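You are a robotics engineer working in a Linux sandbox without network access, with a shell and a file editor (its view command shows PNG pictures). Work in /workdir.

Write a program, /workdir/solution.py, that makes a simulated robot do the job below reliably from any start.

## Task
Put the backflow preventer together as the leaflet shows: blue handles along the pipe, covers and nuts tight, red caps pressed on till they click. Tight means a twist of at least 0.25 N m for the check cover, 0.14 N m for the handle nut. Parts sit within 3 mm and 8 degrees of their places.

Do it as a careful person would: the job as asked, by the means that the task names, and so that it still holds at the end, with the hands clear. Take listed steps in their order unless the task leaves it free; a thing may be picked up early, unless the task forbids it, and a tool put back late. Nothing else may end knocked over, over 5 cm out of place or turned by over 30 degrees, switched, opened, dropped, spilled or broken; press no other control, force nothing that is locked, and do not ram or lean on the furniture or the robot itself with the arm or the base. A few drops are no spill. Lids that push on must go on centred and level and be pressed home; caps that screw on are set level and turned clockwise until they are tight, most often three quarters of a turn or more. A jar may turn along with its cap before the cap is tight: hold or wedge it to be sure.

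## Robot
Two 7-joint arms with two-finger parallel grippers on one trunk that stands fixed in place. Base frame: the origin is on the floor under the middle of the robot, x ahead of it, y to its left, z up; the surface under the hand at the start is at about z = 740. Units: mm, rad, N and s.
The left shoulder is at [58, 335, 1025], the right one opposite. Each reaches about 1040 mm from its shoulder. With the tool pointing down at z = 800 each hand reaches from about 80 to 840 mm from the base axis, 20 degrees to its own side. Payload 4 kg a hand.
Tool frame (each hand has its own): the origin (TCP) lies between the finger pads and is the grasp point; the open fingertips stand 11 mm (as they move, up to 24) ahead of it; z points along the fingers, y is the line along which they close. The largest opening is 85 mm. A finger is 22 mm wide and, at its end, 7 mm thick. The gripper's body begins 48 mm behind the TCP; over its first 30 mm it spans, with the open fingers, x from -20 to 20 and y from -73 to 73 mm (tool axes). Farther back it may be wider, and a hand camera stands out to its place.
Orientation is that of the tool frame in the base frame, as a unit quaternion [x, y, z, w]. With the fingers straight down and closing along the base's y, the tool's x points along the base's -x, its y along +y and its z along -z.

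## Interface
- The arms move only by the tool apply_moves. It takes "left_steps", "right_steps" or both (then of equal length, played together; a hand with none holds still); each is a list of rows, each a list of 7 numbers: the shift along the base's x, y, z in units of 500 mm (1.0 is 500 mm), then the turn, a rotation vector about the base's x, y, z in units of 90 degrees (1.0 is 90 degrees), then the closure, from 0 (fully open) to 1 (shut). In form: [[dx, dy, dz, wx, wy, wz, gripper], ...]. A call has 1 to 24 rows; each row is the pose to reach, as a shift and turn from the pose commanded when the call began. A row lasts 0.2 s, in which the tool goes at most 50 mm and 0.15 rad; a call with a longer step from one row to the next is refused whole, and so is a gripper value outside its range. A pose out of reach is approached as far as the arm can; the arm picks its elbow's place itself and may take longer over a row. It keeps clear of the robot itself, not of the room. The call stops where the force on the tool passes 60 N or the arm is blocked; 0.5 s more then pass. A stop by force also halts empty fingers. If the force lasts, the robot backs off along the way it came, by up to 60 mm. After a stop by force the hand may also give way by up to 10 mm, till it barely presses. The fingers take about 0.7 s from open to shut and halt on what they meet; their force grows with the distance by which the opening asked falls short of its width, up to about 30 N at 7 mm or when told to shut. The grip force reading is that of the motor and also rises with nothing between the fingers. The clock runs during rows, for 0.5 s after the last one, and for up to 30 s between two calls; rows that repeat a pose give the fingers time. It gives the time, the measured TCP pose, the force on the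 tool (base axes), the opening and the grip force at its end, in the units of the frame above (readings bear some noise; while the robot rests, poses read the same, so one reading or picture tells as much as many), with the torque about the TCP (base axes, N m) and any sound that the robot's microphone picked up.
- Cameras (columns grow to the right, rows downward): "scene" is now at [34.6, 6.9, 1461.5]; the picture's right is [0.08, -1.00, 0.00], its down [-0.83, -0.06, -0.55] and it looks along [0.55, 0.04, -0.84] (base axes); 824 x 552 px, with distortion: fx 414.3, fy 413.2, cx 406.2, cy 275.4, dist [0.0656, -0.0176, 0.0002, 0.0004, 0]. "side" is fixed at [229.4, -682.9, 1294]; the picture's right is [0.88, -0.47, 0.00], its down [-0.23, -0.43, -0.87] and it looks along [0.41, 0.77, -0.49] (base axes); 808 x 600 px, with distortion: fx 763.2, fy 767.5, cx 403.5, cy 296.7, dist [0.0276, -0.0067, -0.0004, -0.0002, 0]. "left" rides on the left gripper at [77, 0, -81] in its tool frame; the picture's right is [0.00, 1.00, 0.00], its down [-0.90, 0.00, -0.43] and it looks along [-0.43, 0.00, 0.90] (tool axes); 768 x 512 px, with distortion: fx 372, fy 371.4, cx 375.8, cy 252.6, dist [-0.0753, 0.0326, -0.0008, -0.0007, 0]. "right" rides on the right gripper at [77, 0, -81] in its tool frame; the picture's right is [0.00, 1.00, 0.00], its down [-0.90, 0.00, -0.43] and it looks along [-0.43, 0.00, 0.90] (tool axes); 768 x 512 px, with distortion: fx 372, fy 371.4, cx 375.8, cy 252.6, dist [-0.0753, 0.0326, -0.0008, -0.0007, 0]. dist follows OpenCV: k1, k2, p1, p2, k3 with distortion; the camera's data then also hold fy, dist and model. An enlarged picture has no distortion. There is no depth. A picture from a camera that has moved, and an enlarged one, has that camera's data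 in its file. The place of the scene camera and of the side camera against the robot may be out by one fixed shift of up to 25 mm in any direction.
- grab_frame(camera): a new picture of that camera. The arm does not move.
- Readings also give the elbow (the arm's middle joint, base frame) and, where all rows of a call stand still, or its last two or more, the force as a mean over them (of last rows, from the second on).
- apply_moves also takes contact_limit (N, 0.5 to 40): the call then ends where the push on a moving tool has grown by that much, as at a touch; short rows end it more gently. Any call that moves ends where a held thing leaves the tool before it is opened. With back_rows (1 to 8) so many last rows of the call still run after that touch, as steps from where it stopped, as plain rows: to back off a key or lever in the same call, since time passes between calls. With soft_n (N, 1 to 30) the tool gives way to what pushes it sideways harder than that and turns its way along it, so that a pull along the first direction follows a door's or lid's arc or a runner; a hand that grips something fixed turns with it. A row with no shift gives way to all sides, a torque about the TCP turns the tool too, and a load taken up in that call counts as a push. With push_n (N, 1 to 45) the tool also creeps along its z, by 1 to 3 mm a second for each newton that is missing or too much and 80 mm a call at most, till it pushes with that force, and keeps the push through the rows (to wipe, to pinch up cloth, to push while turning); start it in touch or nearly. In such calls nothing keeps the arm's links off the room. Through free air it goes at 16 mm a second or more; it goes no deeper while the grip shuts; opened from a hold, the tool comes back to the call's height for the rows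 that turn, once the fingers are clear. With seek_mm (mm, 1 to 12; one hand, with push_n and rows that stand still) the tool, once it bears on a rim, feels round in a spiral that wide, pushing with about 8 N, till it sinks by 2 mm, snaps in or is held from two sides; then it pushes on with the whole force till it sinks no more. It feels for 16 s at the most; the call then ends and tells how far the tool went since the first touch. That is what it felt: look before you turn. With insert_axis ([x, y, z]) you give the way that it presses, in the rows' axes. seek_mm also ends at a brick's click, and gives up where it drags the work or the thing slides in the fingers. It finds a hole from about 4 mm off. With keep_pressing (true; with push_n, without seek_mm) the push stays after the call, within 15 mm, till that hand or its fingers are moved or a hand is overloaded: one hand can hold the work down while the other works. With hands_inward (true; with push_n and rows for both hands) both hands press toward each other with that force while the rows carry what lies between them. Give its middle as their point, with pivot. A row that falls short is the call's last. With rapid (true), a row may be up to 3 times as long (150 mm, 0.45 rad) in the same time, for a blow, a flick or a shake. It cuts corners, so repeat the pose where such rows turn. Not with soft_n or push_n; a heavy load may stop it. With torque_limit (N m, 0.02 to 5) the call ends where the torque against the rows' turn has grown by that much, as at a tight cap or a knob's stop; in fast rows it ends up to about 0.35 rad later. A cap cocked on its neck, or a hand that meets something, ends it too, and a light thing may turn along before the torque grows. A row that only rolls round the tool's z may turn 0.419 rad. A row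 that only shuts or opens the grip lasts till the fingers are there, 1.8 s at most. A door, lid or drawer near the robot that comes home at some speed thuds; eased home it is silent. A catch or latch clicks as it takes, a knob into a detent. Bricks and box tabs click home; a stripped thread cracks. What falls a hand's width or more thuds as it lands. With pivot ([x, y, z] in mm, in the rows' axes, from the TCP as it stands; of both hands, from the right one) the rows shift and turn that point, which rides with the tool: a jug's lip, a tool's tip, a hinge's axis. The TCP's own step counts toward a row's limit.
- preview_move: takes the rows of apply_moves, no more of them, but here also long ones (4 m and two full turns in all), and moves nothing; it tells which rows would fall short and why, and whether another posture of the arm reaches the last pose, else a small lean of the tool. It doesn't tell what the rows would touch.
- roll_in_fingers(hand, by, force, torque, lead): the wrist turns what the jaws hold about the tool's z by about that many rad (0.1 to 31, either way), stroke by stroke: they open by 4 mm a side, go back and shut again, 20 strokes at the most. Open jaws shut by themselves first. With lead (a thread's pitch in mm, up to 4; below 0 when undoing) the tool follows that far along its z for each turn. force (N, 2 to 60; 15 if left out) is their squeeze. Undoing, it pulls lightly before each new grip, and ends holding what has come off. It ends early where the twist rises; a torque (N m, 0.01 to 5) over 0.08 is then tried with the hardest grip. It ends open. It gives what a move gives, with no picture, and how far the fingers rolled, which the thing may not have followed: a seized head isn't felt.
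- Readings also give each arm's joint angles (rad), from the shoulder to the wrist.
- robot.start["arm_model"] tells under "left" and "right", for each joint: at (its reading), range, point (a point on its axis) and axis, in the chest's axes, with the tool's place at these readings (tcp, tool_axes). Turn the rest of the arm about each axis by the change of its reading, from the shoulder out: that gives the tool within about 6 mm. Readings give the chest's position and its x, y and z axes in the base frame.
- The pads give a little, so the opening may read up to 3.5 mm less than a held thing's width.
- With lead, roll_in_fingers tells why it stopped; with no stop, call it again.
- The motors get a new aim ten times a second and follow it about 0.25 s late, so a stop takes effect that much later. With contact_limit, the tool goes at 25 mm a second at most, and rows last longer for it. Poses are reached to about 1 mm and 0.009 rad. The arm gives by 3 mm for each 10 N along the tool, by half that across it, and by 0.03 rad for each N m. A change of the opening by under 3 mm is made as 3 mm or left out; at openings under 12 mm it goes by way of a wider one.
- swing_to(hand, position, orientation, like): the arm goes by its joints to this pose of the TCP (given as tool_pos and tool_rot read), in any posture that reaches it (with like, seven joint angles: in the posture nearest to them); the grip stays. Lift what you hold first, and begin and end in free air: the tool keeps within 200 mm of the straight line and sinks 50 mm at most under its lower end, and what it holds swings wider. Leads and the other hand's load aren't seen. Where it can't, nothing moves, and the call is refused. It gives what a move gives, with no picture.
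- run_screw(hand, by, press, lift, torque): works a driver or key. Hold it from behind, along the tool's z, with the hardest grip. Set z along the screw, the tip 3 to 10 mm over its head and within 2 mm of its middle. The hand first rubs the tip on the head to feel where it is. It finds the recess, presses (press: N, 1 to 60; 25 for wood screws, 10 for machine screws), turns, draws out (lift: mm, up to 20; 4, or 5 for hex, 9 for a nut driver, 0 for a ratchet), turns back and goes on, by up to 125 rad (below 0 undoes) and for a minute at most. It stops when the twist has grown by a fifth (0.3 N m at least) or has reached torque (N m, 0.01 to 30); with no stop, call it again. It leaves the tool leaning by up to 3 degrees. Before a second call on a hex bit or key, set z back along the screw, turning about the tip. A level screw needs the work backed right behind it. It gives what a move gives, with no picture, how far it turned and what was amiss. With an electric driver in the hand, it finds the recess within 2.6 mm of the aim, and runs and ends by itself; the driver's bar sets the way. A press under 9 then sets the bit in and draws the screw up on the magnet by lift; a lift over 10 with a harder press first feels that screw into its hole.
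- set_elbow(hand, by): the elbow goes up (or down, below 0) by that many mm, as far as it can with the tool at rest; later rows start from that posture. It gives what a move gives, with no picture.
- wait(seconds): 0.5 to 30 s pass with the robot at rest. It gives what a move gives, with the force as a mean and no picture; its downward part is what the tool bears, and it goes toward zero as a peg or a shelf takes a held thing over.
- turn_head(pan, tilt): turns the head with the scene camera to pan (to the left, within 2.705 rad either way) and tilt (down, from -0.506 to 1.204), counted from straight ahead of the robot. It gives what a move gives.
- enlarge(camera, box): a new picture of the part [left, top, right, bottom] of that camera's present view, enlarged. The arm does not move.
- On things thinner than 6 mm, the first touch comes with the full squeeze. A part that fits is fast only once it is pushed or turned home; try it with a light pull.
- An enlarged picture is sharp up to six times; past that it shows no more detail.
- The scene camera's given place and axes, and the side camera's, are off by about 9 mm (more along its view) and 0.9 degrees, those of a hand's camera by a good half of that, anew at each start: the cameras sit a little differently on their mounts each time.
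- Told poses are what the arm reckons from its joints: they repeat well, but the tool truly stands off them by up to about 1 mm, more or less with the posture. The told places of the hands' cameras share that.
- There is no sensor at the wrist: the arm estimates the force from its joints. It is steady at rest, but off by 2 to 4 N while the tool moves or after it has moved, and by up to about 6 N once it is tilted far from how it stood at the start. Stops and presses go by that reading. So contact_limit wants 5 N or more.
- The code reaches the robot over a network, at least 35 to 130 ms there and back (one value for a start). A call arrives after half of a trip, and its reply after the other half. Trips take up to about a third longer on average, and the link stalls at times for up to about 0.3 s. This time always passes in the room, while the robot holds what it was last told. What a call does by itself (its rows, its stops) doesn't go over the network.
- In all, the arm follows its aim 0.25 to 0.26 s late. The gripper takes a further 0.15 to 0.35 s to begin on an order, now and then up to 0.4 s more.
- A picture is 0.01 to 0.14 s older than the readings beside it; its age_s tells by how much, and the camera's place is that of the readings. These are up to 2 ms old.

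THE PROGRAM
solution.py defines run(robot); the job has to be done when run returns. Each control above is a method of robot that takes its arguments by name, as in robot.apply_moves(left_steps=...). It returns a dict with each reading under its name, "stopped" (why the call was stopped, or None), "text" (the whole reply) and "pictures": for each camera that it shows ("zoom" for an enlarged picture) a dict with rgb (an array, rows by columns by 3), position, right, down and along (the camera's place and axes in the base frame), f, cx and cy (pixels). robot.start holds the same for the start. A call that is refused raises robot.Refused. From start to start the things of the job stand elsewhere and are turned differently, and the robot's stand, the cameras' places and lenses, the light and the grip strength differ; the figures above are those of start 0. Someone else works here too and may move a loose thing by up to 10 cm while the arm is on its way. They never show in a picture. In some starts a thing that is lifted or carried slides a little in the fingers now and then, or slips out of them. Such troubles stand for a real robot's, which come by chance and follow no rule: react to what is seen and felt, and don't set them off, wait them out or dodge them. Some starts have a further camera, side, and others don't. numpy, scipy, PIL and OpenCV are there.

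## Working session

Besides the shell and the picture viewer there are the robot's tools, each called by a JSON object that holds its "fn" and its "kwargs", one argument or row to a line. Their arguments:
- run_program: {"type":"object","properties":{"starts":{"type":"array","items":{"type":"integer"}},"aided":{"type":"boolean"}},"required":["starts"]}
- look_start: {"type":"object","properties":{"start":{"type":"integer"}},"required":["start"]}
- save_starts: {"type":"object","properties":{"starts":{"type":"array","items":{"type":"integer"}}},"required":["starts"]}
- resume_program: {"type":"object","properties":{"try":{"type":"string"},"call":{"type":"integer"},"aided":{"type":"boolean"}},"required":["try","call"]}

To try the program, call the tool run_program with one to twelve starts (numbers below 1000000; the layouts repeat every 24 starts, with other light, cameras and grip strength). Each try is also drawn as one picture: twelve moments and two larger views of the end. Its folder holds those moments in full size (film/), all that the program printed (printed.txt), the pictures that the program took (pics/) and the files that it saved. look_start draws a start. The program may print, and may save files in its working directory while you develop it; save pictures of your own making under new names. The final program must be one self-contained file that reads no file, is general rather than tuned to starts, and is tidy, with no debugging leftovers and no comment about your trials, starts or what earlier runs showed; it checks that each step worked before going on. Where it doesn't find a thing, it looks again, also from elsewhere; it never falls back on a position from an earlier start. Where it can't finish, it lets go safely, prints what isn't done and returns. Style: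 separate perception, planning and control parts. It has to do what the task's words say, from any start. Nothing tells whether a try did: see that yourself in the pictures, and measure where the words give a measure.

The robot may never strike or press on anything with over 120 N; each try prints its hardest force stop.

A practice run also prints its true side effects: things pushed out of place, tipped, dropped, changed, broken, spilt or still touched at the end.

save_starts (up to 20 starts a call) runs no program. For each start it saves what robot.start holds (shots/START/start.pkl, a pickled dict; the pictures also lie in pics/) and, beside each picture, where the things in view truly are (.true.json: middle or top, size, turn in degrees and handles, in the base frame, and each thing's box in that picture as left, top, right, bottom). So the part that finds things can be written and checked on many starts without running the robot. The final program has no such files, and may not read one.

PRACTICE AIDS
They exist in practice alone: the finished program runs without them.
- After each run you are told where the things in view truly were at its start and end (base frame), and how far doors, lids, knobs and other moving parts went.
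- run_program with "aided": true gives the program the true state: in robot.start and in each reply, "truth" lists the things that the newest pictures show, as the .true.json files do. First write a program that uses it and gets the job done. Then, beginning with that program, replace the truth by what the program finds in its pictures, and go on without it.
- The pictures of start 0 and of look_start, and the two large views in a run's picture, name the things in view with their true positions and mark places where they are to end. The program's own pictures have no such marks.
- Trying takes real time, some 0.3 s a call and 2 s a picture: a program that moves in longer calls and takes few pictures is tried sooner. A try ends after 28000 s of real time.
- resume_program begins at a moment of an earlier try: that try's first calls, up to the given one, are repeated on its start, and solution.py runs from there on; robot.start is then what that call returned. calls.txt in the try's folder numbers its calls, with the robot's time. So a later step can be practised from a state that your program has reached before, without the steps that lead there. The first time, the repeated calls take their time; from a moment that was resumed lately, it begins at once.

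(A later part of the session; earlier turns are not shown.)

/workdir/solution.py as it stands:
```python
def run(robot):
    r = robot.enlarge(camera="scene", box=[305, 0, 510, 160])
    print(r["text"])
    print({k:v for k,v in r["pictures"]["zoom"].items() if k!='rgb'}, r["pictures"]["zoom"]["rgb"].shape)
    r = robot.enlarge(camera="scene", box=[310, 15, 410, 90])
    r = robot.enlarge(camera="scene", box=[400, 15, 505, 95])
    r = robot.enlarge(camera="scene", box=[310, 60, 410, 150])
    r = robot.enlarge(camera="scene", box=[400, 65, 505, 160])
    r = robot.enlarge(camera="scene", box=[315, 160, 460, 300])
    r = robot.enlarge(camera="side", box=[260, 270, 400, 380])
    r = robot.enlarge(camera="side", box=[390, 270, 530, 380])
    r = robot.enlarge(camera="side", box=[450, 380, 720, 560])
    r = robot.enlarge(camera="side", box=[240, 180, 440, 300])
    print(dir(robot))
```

View /workdir/runs/003_start0/pics/001_zoom.png

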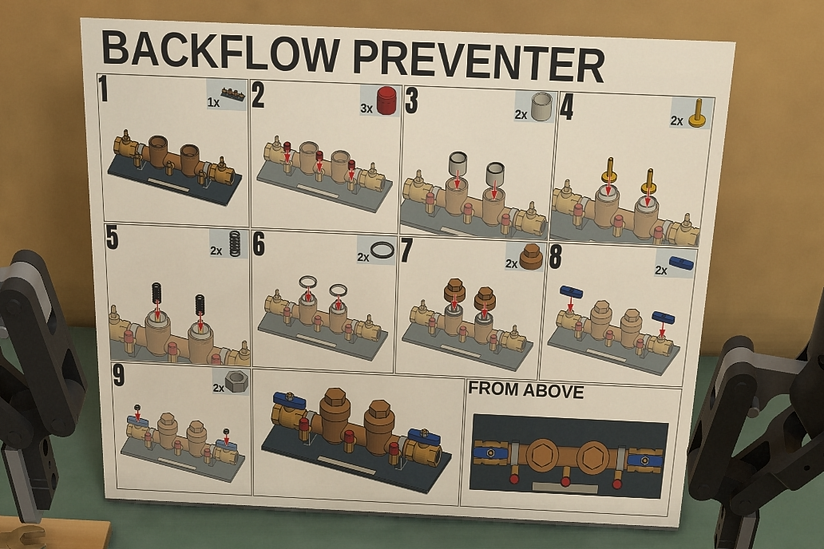

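View /workdir/runs/003_start0/pics/002_zoom.png

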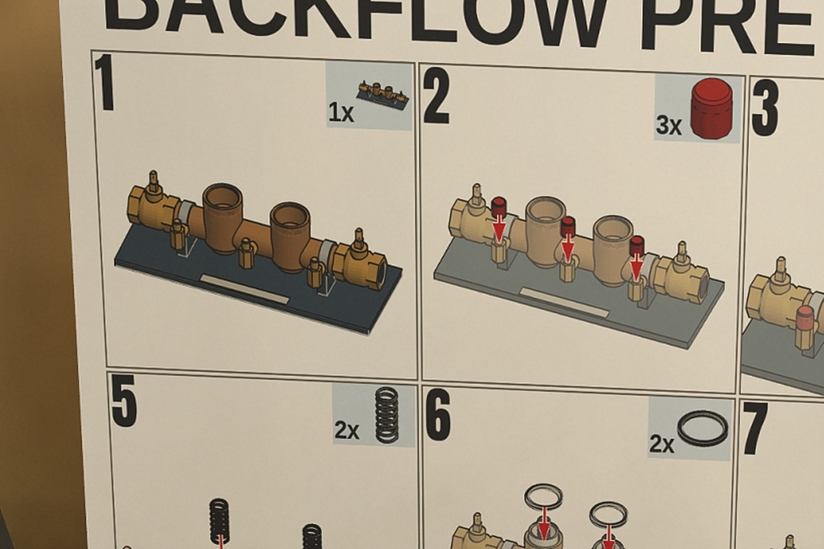

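View /workdir/runs/003_start0/pics/003_zoom.png

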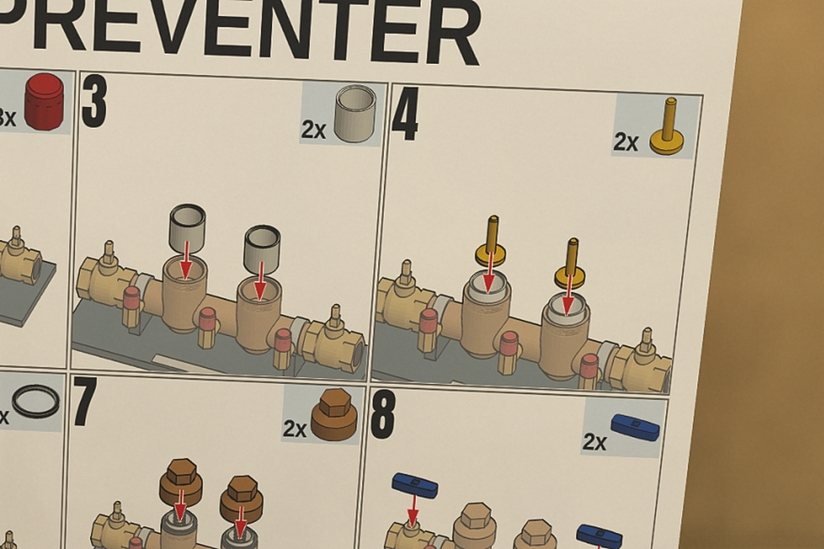

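View /workdir/runs/003_start0/pics/004_zoom.png

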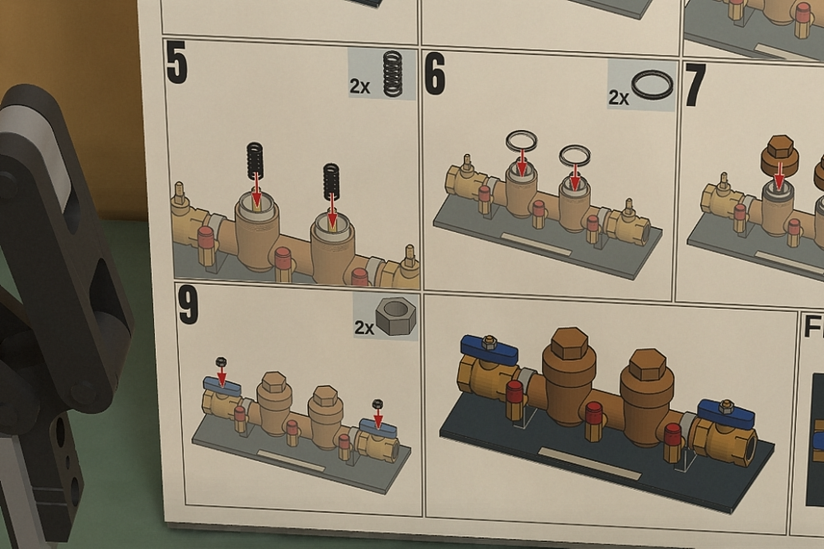

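View /workdir/runs/003_start0/pics/005_zoom.png

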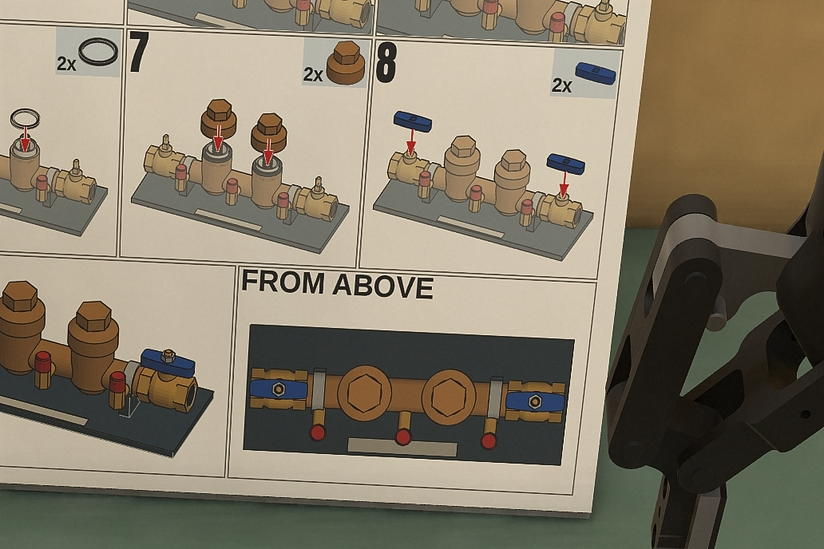

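View /workdir/runs/003_start0/pics/007_zoom.png

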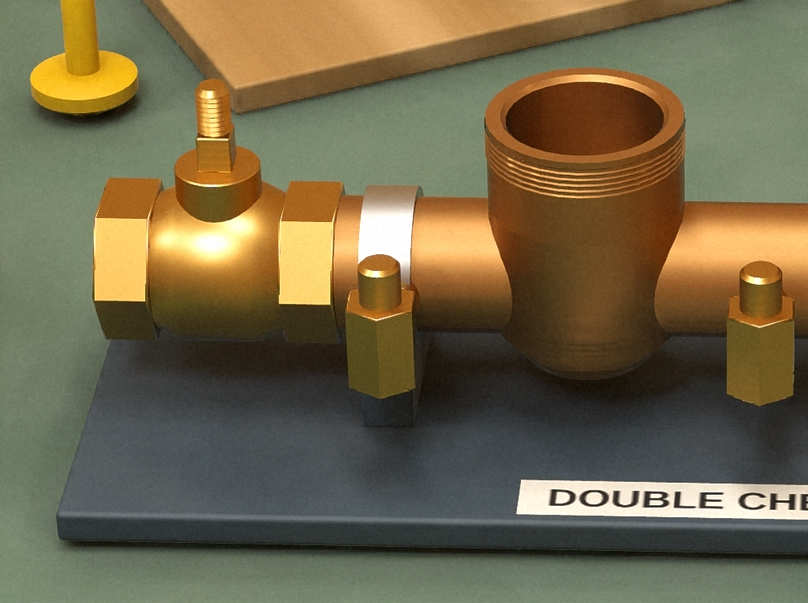

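View /workdir/runs/003_start0/pics/009_zoom.png

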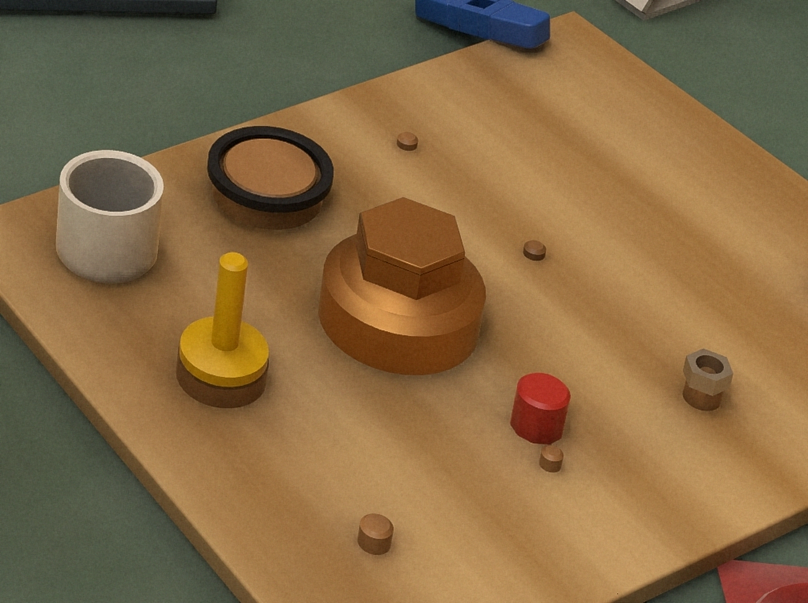

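View /workdir/runs/003_start0/pics/010_zoom.png

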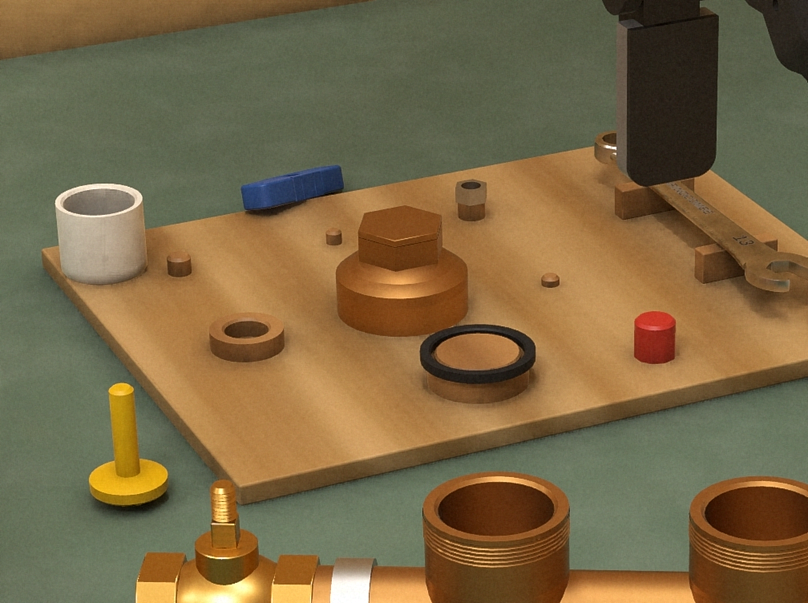

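```bash
cd /workdir; mkdir -p tmp; python3 - <<'EOF'
import cv2, numpy as np, json, glob
for g in range(4):
    ims=[]
    for s in range(g*6,g*6+6):
        im=cv2.imread(f'shots/{s}/pics/000_scene.png')
        print(s, im.shape)
        im=im[40:380]
        im=cv2.resize(im,(900,int(900*im.shape[0]/im.shape[1])))
        o=np.zeros((390,900,3),np.uint8); o[:min(390,im.shape[0])]=im[:390]
        cv2.putText(o,str(s),(5,30),0,1,(0,255,255),2)
        ims.append(o)
    cv2.imwrite(f'tmp/m{g}.png',np.vstack([np.hstack(ims[i:i+2]) for i in (0,2,4)]))
for s in range(24):
    things={}
    for f in glob.glob(f'/workdir/shots/{s}/pics/*.true.json'):
        for t in json.load(open(f))['things']:
            things[(t['name'],tuple(t['centre']))]=t
    print('---',s,len(things), [ (t['centre'],t['yaw']) for t in things.values() if t['name'].startswith('back')])
    for k in sorted(things):
        t=things[k]
        if t['tilt']>3: print('  ',t['name'],t['centre'],t['yaw'],t['tilt'],t['foot_top_z'])
EOF
```

```text
0 (552, 824, 3)
1 (552, 824, 3)
2 (552, 824, 3)
3 (552, 824, 3)
4 (552, 824, 3)
5 (552, 824, 3)
6 (552, 824, 3)
7 (552, 824, 3)
8 (552, 824, 3)
9 (552, 824, 3)
10 (552, 824, 3)
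11 (552, 824, 3)
12 (552, 824, 3)
13 (552, 824, 3)
14 (552, 824, 3)
15 (552, 824, 3)
16 (552, 824, 3)
17 (552, 824, 3)
18 (552, 824, 3)
19 (552, 824, 3)
20 (552, 824, 3)
21 (552, 824, 3)
22 (552, 824, 3)
23 (552, 824, 3)
--- 0 16 [([610.0, 91.0, 785.0], -29.0)]
   tee handle [669.0, 538.0, 752.0] -149.0 20 [739.0, 765.0]
   tee handle [810.0, -99.0, 752.0] 104.0 13 [740.0, 764.0]
--- 1 16 [([551.0, 56.0, 785.0], -20.0)]
--- 2 16 [([643.0, 199.0, 785.0], 151.0)]
   check poppet [435.0, 570.0, 750.0] 77.0 105 [725.0, 775.0]
   check seat [483.0, 434.0, 760.0] 169.0 19 [739.0, 782.0]
   check seat [534.0, 7.0, 760.0] -47.0 18 [737.0, 782.0]
--- 3 16 [([615.0, 162.0, 785.0], 5.0)]
   check poppet [503.0, 499.0, 750.0] -103.0 105 [725.0, 775.0]
--- 4 16 [([635.0, 207.0, 785.0], 4.0)]
   check poppet [530.0, -7.0, 750.0] 48.0 105 [728.0, 772.0]
   check spring [498.0, 317.0, 747.0] -5.0 90 [738.0, 757.0]
   tee handle [674.0, 603.0, 749.0] 1.0 90 [740.0, 758.0]
--- 5 16 [([693.0, 24.0, 785.0], -96.0)]
--- 6 16 [([595.0, 32.0, 785.0], 33.0)]
   check poppet [473.0, 536.0, 750.0] -101.0 105 [728.0, 772.0]
   tee handle [697.0, 494.0, 752.0] 95.0 12 [740.0, 763.0]
--- 7 16 [([628.0, -47.0, 785.0], 172.0)]
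   tee handle [646.0, 387.0, 750.0] -1.0 44 [740.0, 760.0]
--- 8 16 [([621.0, 202.0, 785.0], -87.0)]
   check poppet [446.0, 359.0, 750.0] -81.0 105 [725.0, 775.0]
   check seat [483.0, 447.0, 760.0] -121.0 18 [738.0, 782.0]
   check seat [538.0, 5.0, 760.0] 18.0 19 [738.0, 782.0]
--- 9 16 [([675.0, 13.0, 785.0], 173.0)]
   check seat [541.0, 361.0, 761.0] 108.0 24 [738.0, 784.0]
   tee handle [646.0, 486.0, 753.0] 77.0 14 [740.0, 765.0]
--- 10 16 [([553.0, 201.0, 785.0], -167.0)]
--- 11 16 [([610.0, -42.0, 785.0], 28.0)]
   check spring [584.0, 169.0, 747.0] -1.0 90 [738.0, 757.0]
--- 12 16 [([598.0, 28.0, 785.0], 27.0)]
   tee handle [668.0, 443.0, 751.0] -128.0 14 [739.0, 763.0]
--- 13 16 [([584.0, -58.0, 785.0], 144.0)]
--- 14 16 [([552.0, 17.0, 785.0], -9.0)]
   check poppet [440.0, 366.0, 750.0] 85.0 105 [725.0, 775.0]
   check seat [524.0, -151.0, 762.0] 80.0 29 [738.0, 785.0]
   check spring [514.0, 226.0, 747.0] 12.0 90 [738.0, 757.0]
--- 15 16 [([662.0, -14.0, 785.0], -2.0)]
   check seat [636.0, -151.0, 762.0] 121.0 29 [736.0, 787.0]
--- 16 16 [([670.0, -11.0, 785.0], 155.0)]
   check poppet [603.0, 140.0, 750.0] -18.0 105 [725.0, 775.0]
   check spring [587.0, 455.0, 747.0] 7.0 90 [737.0, 758.0]
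--- 17 16 [([627.0, 42.0, 785.0], 40.0)]
   check spring [551.0, -139.0, 747.0] -174.0 90 [738.0, 757.0]
--- 18 16 [([558.0, 93.0, 785.0], -168.0)]
   check cover [619.0, 479.0, 767.0] 123.0 18 [737.0, 796.0]
   check seat [493.0, 468.0, 761.0] -89.0 23 [738.0, 784.0]
--- 19 16 [([591.0, 38.0, 785.0], -71.0)]
   test cock cap [673.0, 228.0, 749.0] -175.0 90 [737.0, 760.0]
--- 20 16 [([623.0, 169.0, 785.0], 152.0)]
--- 21 16 [([570.0, -78.0, 785.0], 154.0)]
   check poppet [560.0, -345.0, 773.0] -115.0 15 [747.0, 800.0]
--- 22 16 [([649.0, -11.0, 785.0], 33.0)]
   check poppet [570.0, -177.0, 763.0] 10.0 41 [734.0, 791.0]
   check seat [541.0, 356.0, 762.0] -17.0 29 [738.0, 786.0]
   check spring [527.0, 428.0, 747.0] -92.0 90 [737.0, 758.0]
   tee handle [711.0, 445.0, 751.0] -38.0 14 [739.0, 762.0]
--- 23 16 [([609.0, 132.0, 785.0], -145.0)]
```

View /workdir/tmp/m0.png

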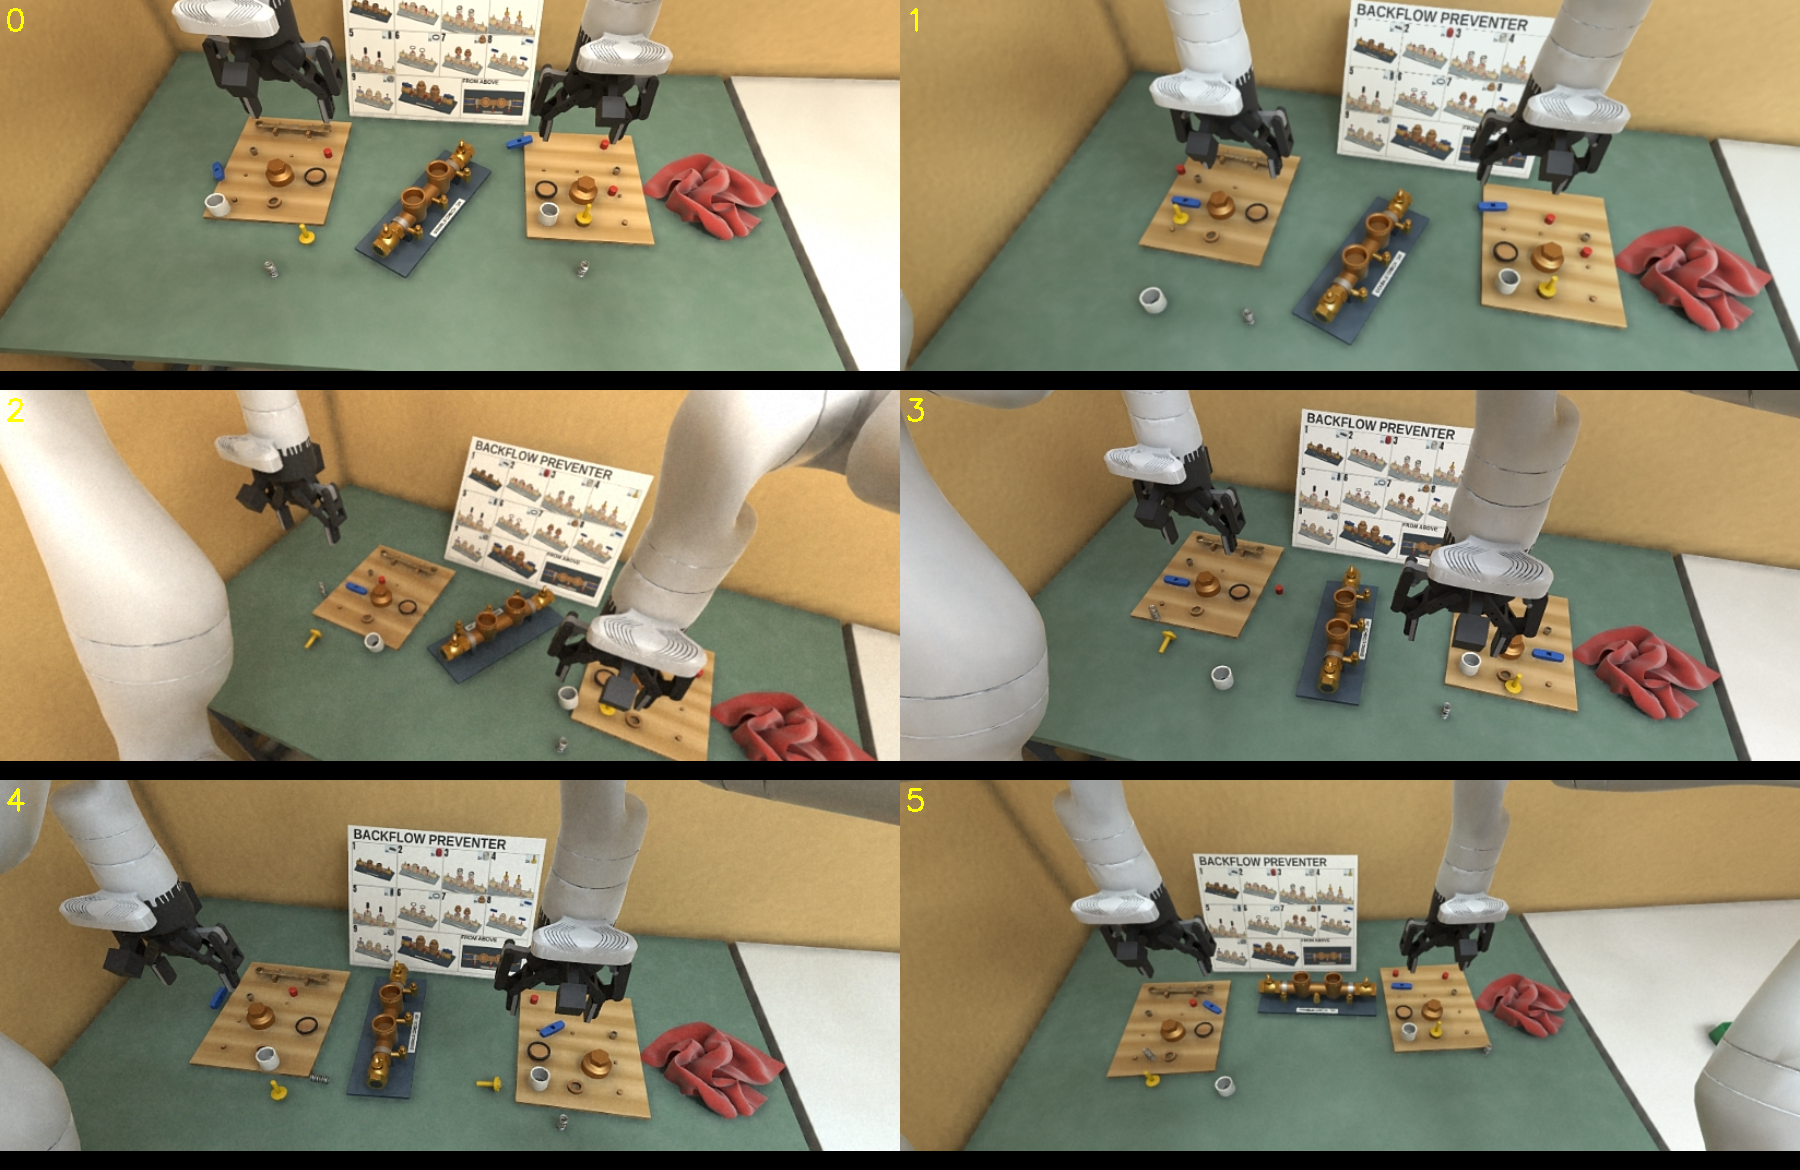

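View /workdir/tmp/m1.png

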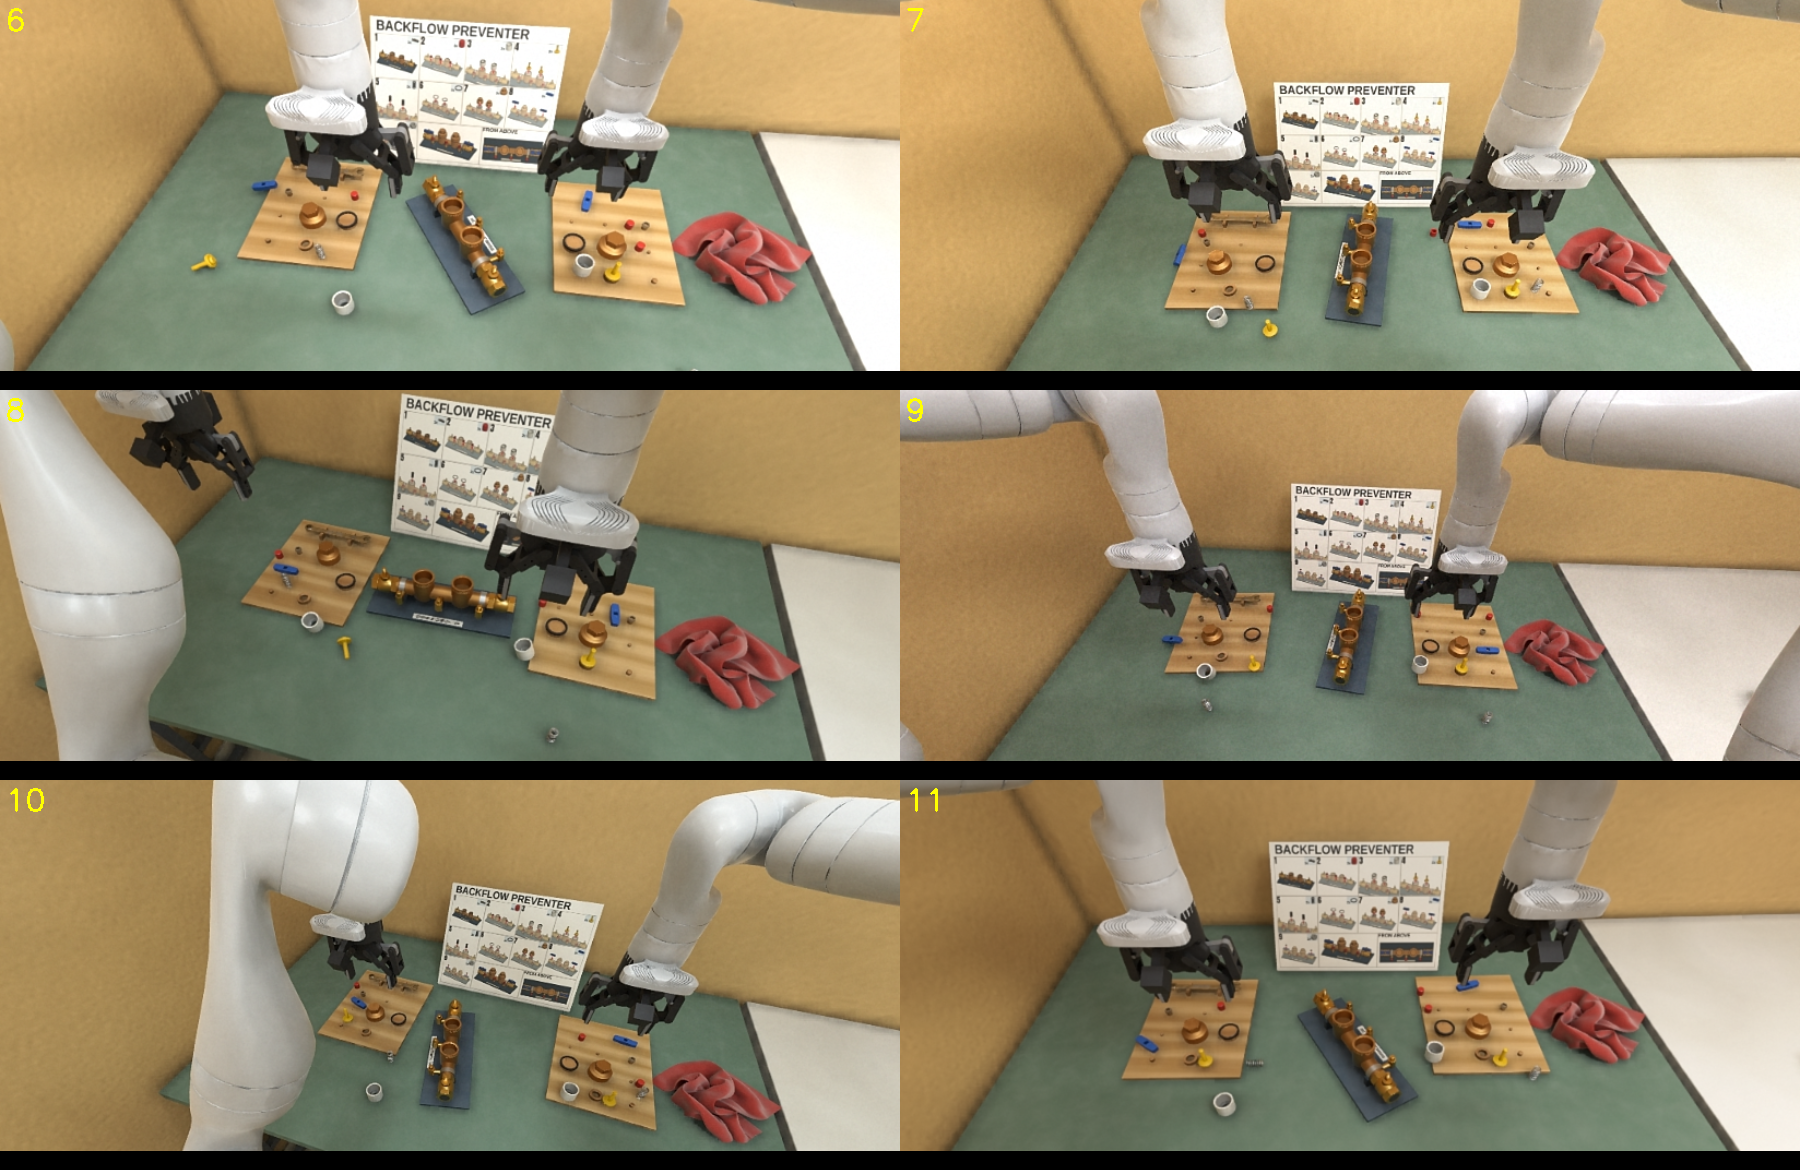

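View /workdir/tmp/m2.png

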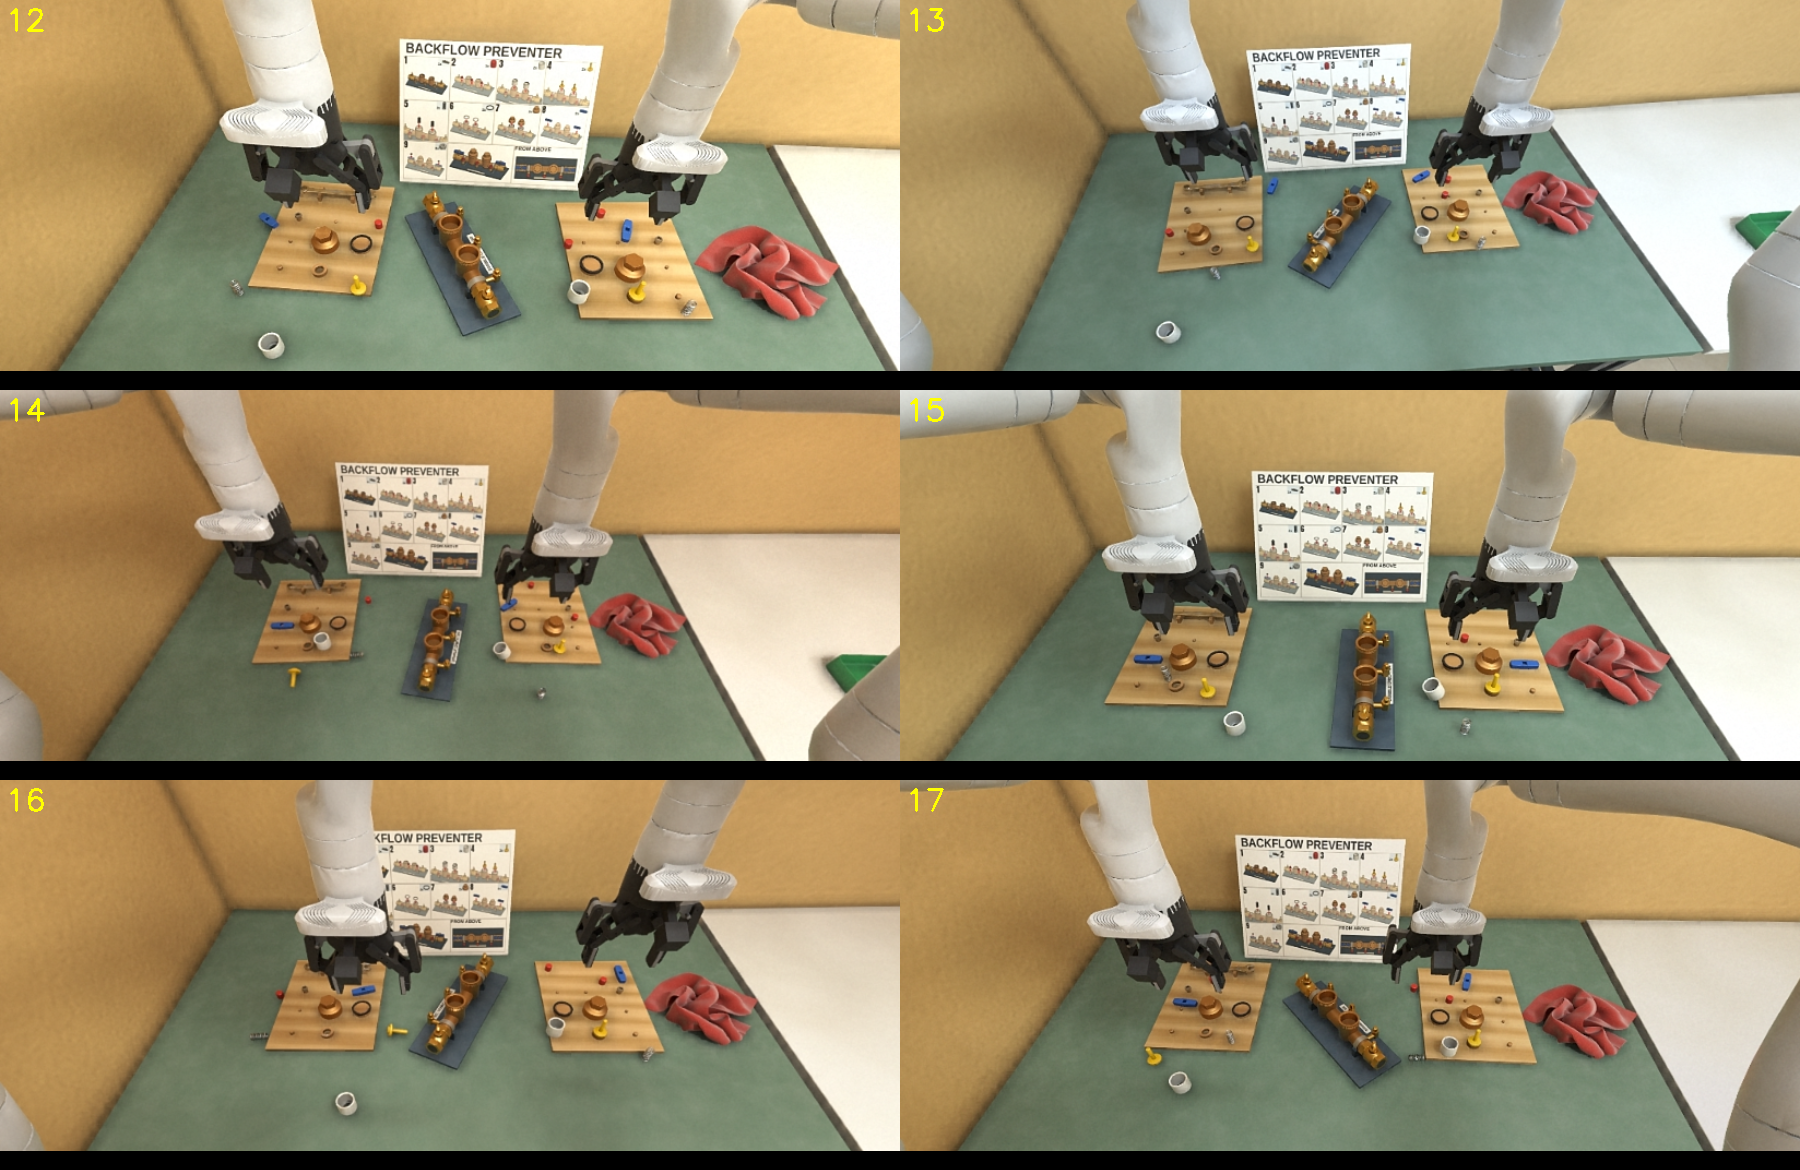

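View /workdir/tmp/m3.png

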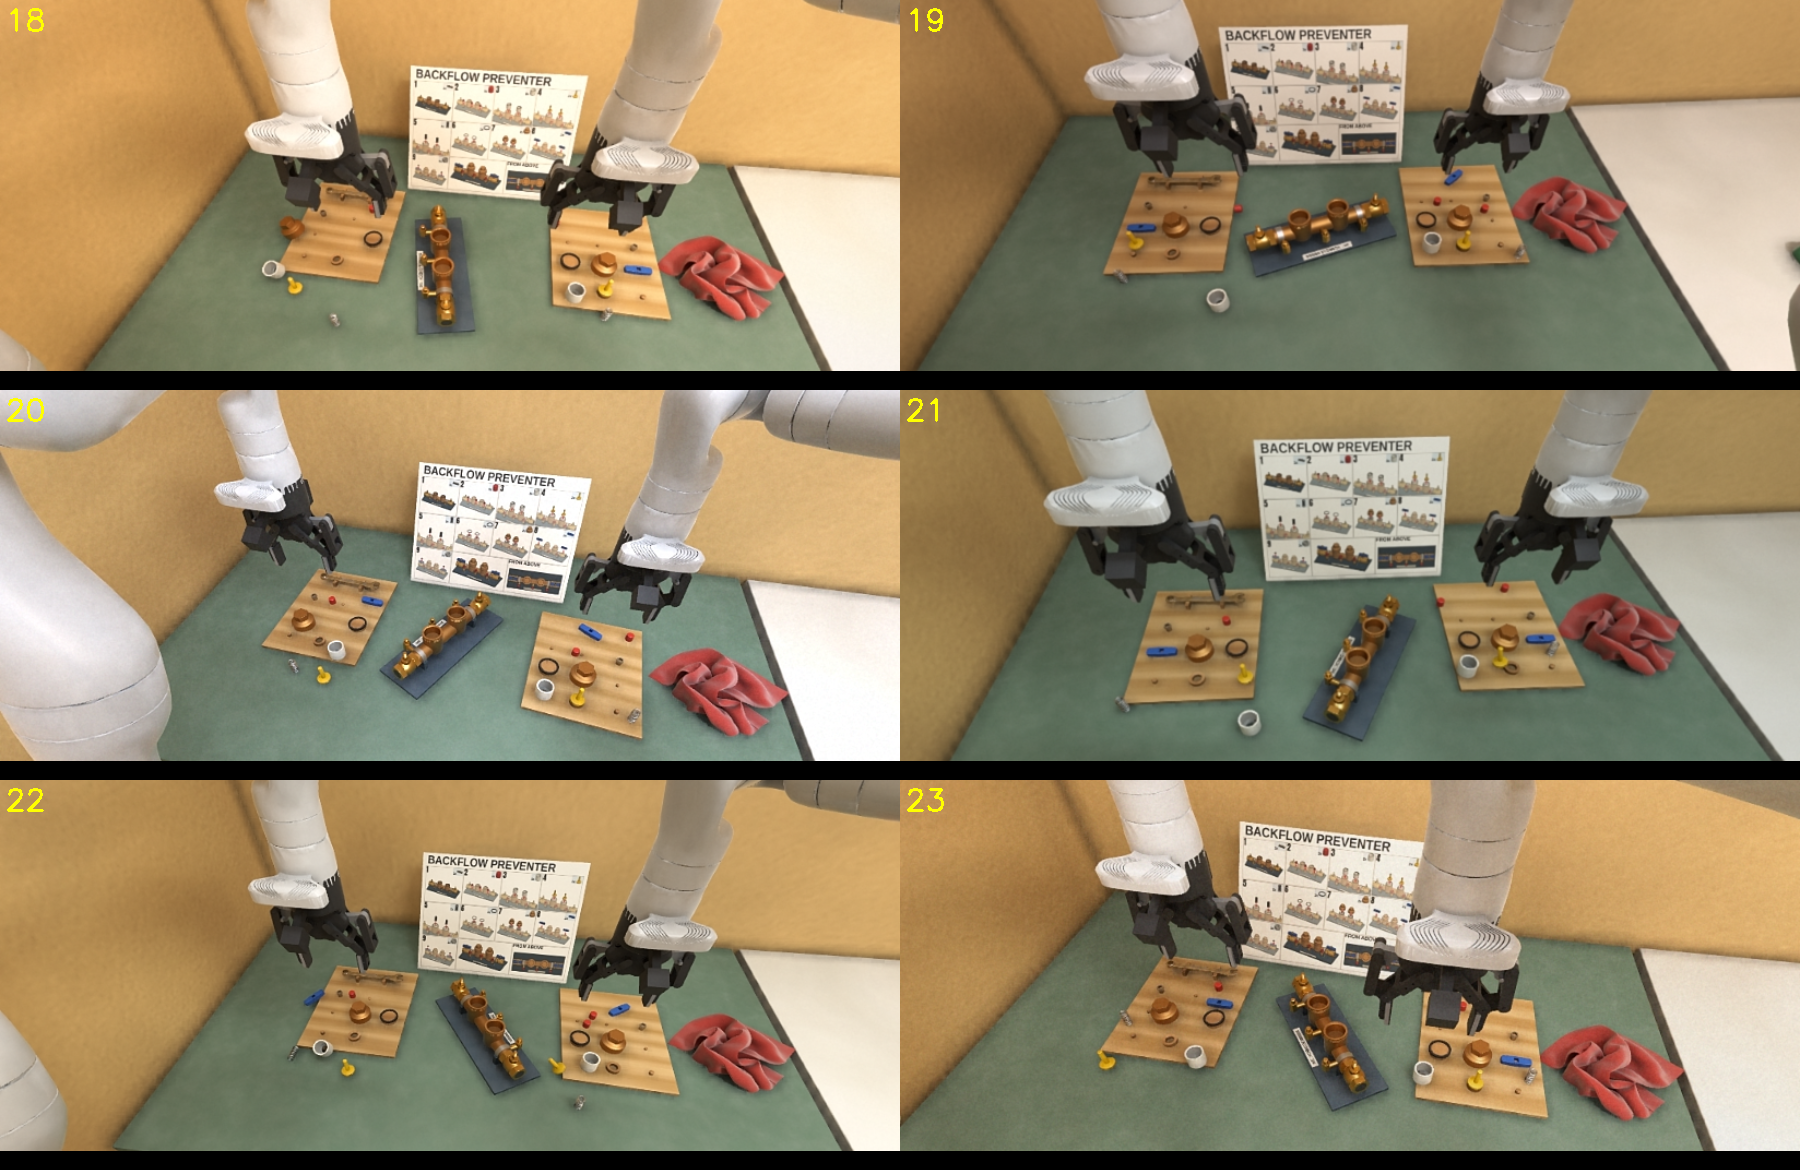

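```bash
cd /workdir; cat > xlib.py <<'EOF'
import time, pickle
import numpy as np
from scipy.spatial.transform import Rotation as Rot
np.set_printoptions(precision=2, suppress=True, linewidth=160)
DOWN = np.diag([-1.0, 1.0, -1.0])
def Rz(a): return Rot.from_rotvec([0,0,a]).as_matrix()
def Ry(a): return Rot.from_rotvec([0,a,0]).as_matrix()
def Rx(a): return Rot.from_rotvec([a,0,0]).as_matrix()
class X:
    def __init__(s, robot):
        s.robot=robot; s.r=robot.start; s.grip={h:max(0,1-s.r[h+'_opening']/85) for h in ('left','right')}; s.log=[]
    def pose(s,h):
        return np.array(s.r[h+'_tool_pos']), Rot.from_quat(s.r[h+'_tool_rot']).as_matrix()
    def call(s,name,**kw):
        t=time.time()
        r=getattr(s.robot,name)(**kw)
        s.dt=time.time()-t
        if 'left_tool_pos' in r: s.r=r
        return r
    def show(s,h,tag=''):
        r=s.r
        extra=[l for l in r['text'].split('\n') if not l.startswith(('left_','right_','chest','head pan','time'))]
        print(tag,'t',r['time'],'pos',r[h+'_tool_pos'],'F',r[h+'_wrist_force'],'T',r[h+'_torque'],'open',r[h+'_opening'],r[h+'_finger_force'],'stop',r['stopped'],extra,'dt %.1f'%s.dt)
    def move(s,h,p=None,R=None,g=None,step=40,rstep=0.14,hold=0,**kw):
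        while True:
            p0,R0=s.pose(h)
            d=np.zeros(3) if p is None else np.array(p,float)-p0
            w=np.zeros(3) if R is None else Rot.from_matrix(R@R0.T).as_rotvec()
            if g is not None: s.grip[h]=g
            n=int(max(1,np.ceil(np.linalg.norm(d)/step),np.ceil(np.linalg.norm(w)/rstep)))
            rows=[list(np.r_[d*k/n/500,w*k/n/(np.pi/2),s.grip[h]]) for k in range(1,n+1)]
            rows+= [rows[-1]]*hold
            r=s.call('apply_moves',**{h+'_steps':[[float(v) for v in row] for row in rows[:24]]},**kw)
            if n<=24 or r['stopped']: return r
    def rel(s,h,d=(0,0,0),w=(0,0,0),g=None,n=1,hold=0,**kw):
        if g is not None: s.grip[h]=g
        d=np.array(d,float); w=np.array(w,float)
        rows=[[float(v) for v in np.r_[d*k/n/500,w*k/n/(np.pi/2),s.grip[h]]] for k in range(1,n+1)]
        rows+= [rows[-1]]*hold
        return s.call('apply_moves',**{h+'_steps':rows},**kw)
    def shot(s,cam,box=None,tag=''):
        r=s.call('grab_frame',camera=cam) if box is None else s.call('enlarge',camera=cam,box=box)
        pic=r['pictures']['zoom' if box is not None else cam]
        s.log.append(dict(tag=tag,cam=cam,box=box,pic=pic,state={k:v for k,v in s.r.items() if k not in ('pictures','text')}))
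        return pic
    def save(s): pickle.dump(s.log,open('log.pkl','wb'))
EOF
cat > e1.py <<'EOF'
def run(robot):
    x=X(robot)
    r=x.move('right',[560,-60,950],DOWN); x.show('right'); print(r['text']); print(r.keys(), list(r['pictures'].keys()) if 'pictures' in r else None)
    for i in range(3):
        x.move('right',[560,-60,950],DOWN); x.show('right'); print(x.r['right_tool_rot'])
    for d in (0.2,0.2,0.5,-0.3,-0.3,-0.3):
        x.rel('right',[d,0,0]); x.show('right')
    for g in (0.1,0.2,0.3,0.4,0.5,0.6,0.7,0.8,0.9,1.0,0):
        x.rel('right',g=g,hold=2); x.show('right',g)
    r=x.call('grab_frame',camera='right'); print(r['text'],x.dt, r.keys())
    r=x.call('enlarge',camera='right',box=[200,200,500,400]); print(r['text'],x.dt)
    r=x.call('preview_move',right_steps=[[0,0,0,0,0,1,0],[0,0,0,0,0,2,0],[0,0,0,0,0,3,0],[1,0,0,0,0,3,0]]); print(r,x.dt)
    r=x.call('wait',seconds=1); print(r['text'],x.dt)
EOF
cat xlib.py e1.py > solution.py
```

```text
(no output)
```

{"fn": "run_program", "kwargs": {
  "starts": [0]
}}

```text
start 0: the program ran to its end; ended at 28 s after 25 calls; force stops 0; side effects: none; picture: runs/004_start0/film.png
truly, at the start (base frame, mm): backflow preventer middle [610.0, 91.0, 785.0], turned -29.0 degrees; check seat middle [568.0, 498.0, 764.0], turned 109.0 degrees; check poppet middle [516.0, 315.0, 763.0], turned 71.0 degrees; check spring middle [434.0, 358.0, 756.0], turned 89.0 degrees; cover gasket middle [665.0, 330.0, 761.0], turned -90.0 degrees; tee handle middle [669.0, 538.0, 752.0], turned -149.0 degrees; check seat middle [595.0, -150.0, 765.0], turned -90.0 degrees; check poppet middle [595.0, -220.0, 776.0], turned -90.0 degrees; check spring middle [478.0, -208.0, 756.0], turned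 -13.0 degrees; cover gasket middle [665.0, -150.0, 761.0], turned -90.0 degrees; tee handle middle [810.0, -99.0, 752.0], turned 104.0 degrees; check cover middle [665.0, 405.0, 768.0], turned -90.0 degrees; handle nut middle [730.0, 480.0, 760.0], turned -90.0 degrees; test cock cap middle [738.0, 320.0, 757.0], turned -106.0 degrees; check cover middle [665.0, -225.0, 769.0], turned -90.0 degrees; handle nut middle [730.0, -300.0, 761.0], turned -90.0 degrees
truly, at the end (base frame, mm): backflow preventer middle [610.0, 91.0, 785.0], turned -29.0 degrees; check seat middle [568.0, 498.0, 764.0], turned 109.0 degrees; check poppet middle [516.0, 315.0, 763.0], turned 71.0 degrees; check spring middle [434.0, 358.0, 756.0], turned 89.0 degrees; cover gasket middle [665.0, 330.0, 761.0], turned -90.0 degrees; tee handle middle [669.0, 538.0, 752.0], turned -149.0 degrees; check seat middle [595.0, -150.0, 765.0], turned -90.0 degrees; check poppet middle [595.0, -220.0, 776.0], turned -90.0 degrees; check spring middle [478.0, -208.0, 756.0], turned -13.0 degrees; cover gasket middle [665.0, -150.0, 761.0], turned -90.0 degrees; tee handle middle [810.0, -99.0, 752.0], turned 104.0 degrees; check cover middle [665.0, 405.0, 768.0], turned -90.0 degrees; handle nut middle [730.0, 480.0, 760.0], turned -90.0 degrees; test cock cap middle [738.0, 320.0, 757.0], turned -106.0 degrees; check cover middle [665.0, -225.0, 769.0], turned -90.0 degrees; handle nut middle [730.0, -300.0, 761.0], turned -90.0 degrees
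 -0.873]"] dt 0.7
0.6 t 17.7 pos [560.5, -59.4, 949.7] F [3.2, -0.5, 0.0] T [-0.06, 0.62, -0.11] open 34.5 0.1 stop None ["right joints allow a turn about the tool's z of: [6.109, -0.873]"] dt 0.7
0.7 t 19.1 pos [560.5, -59.4, 949.7] F [3.2, -0.5, 0.0] T [-0.04, 0.62, -0.12] open 25.2 0.1 stop None ["right joints allow a turn about the tool's z of: [6.109, -0.873]"] dt 0.9
0.8 t 20.7 pos [560.5, -59.4, 949.7] F [3.2, -0.5, -0.1] T [-0.05, 0.61, -0.1] open 17.2 0.1 stop None ["right joints allow a turn about the tool's z of: [6.109, -0.873]"] dt 0.7
0.9 t 22.3 pos [560.5, -59.4, 949.7] F [3.3, -0.5, 0.0] T [-0.07, 0.62, -0.12] open 8.8 0.0 stop None ["right joints allow a turn about the tool's z of: [6.109, -0.873]"] dt 0.7
1.0 t 23.8 pos [560.5, -59.4, 949.7] F [3.2, -0.4, -0.1] T [-0.08, 0.6, -0.12] open 0.0 24.3 stop None ["right joints allow a turn about the tool's z of: [6.109, -0.873]"] dt 0.9
0 t 25.8 pos [560.5, -59.4, 949.7] F [3.2, -0.4, 0.0] T [-0.06, 0.61, -0.12] open 85.2 0.0 stop None ["right joints allow a turn about the tool's z of: [6.109, -0.873]"] dt 1.4
taken 0.6287994384765625 dict_keys(['stopped', 'text', 'taken', 'pictures'])
2.50 times; it has an f, cx and cy of its own 0.5283162593841553
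{'stopped': None, 'text': 'right hand would fall short: row 1, 2, 3, 4 (row 1: joint 6, 7 at its end (1 is at the shoulder); short by 0.0 mm and 0.401 rad; no clear posture reaches the last pose from here)', 'right hand would fall short': 'row 1, 2, 3, 4 (row 1: joint 6, 7 at its end (1 is at the shoulder); short by 0.0 mm and 0.401 rad; no clear posture reaches the last pose from here)', 'pictures': {}} 0.36664676666259766
time: 27.7
left_tool_pos: [485.2, 244.1, 1076.6]
left_tool_rot: [0.0, 1.0, -0.001, -0.001]
left_wrist_force: [-0.1, -0.3, -0.1]
left_mean force: [-0.16, -0.22, -0.18]
left_torque: [0.06, -0.02, -0.07]
left_opening: 85.2
left_finger_force: 0.2
left_joint angles: [-0.344, 0.403, -0.826, 1.388, 0.291, 1.477, 2.674]
left_elbow: [209.1, 390.8, 1413.9]
right_tool_pos: [560.5, -59.4, 949.7]
right_tool_rot: [-0.001, 1.0, 0.001, 0.0]
right_wrist_force: [3.2, -0.5, 0.0]
right_mean force: [3.21, -0.46, -0.05]
right_torque: [-0.05, 0.61, -0.11]
right_opening: 85.2
right_finger_force: 0.1
right_joint angles: [0.192, 0.773, -0.634, 1.157, 0.438, 1.339, 2.361]
right_elbow: [347.0, -281.1, 1329.3]
chest position: [0.1, -0.0, 1024.7]
chest axes: [[1.0, 0.0, 0.0], [0.0, 1.0, 0.0], [0.0, 0.0, 1.0]]
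head pan, tilt: [0.077, 0.993] 0.9517512321472168
```

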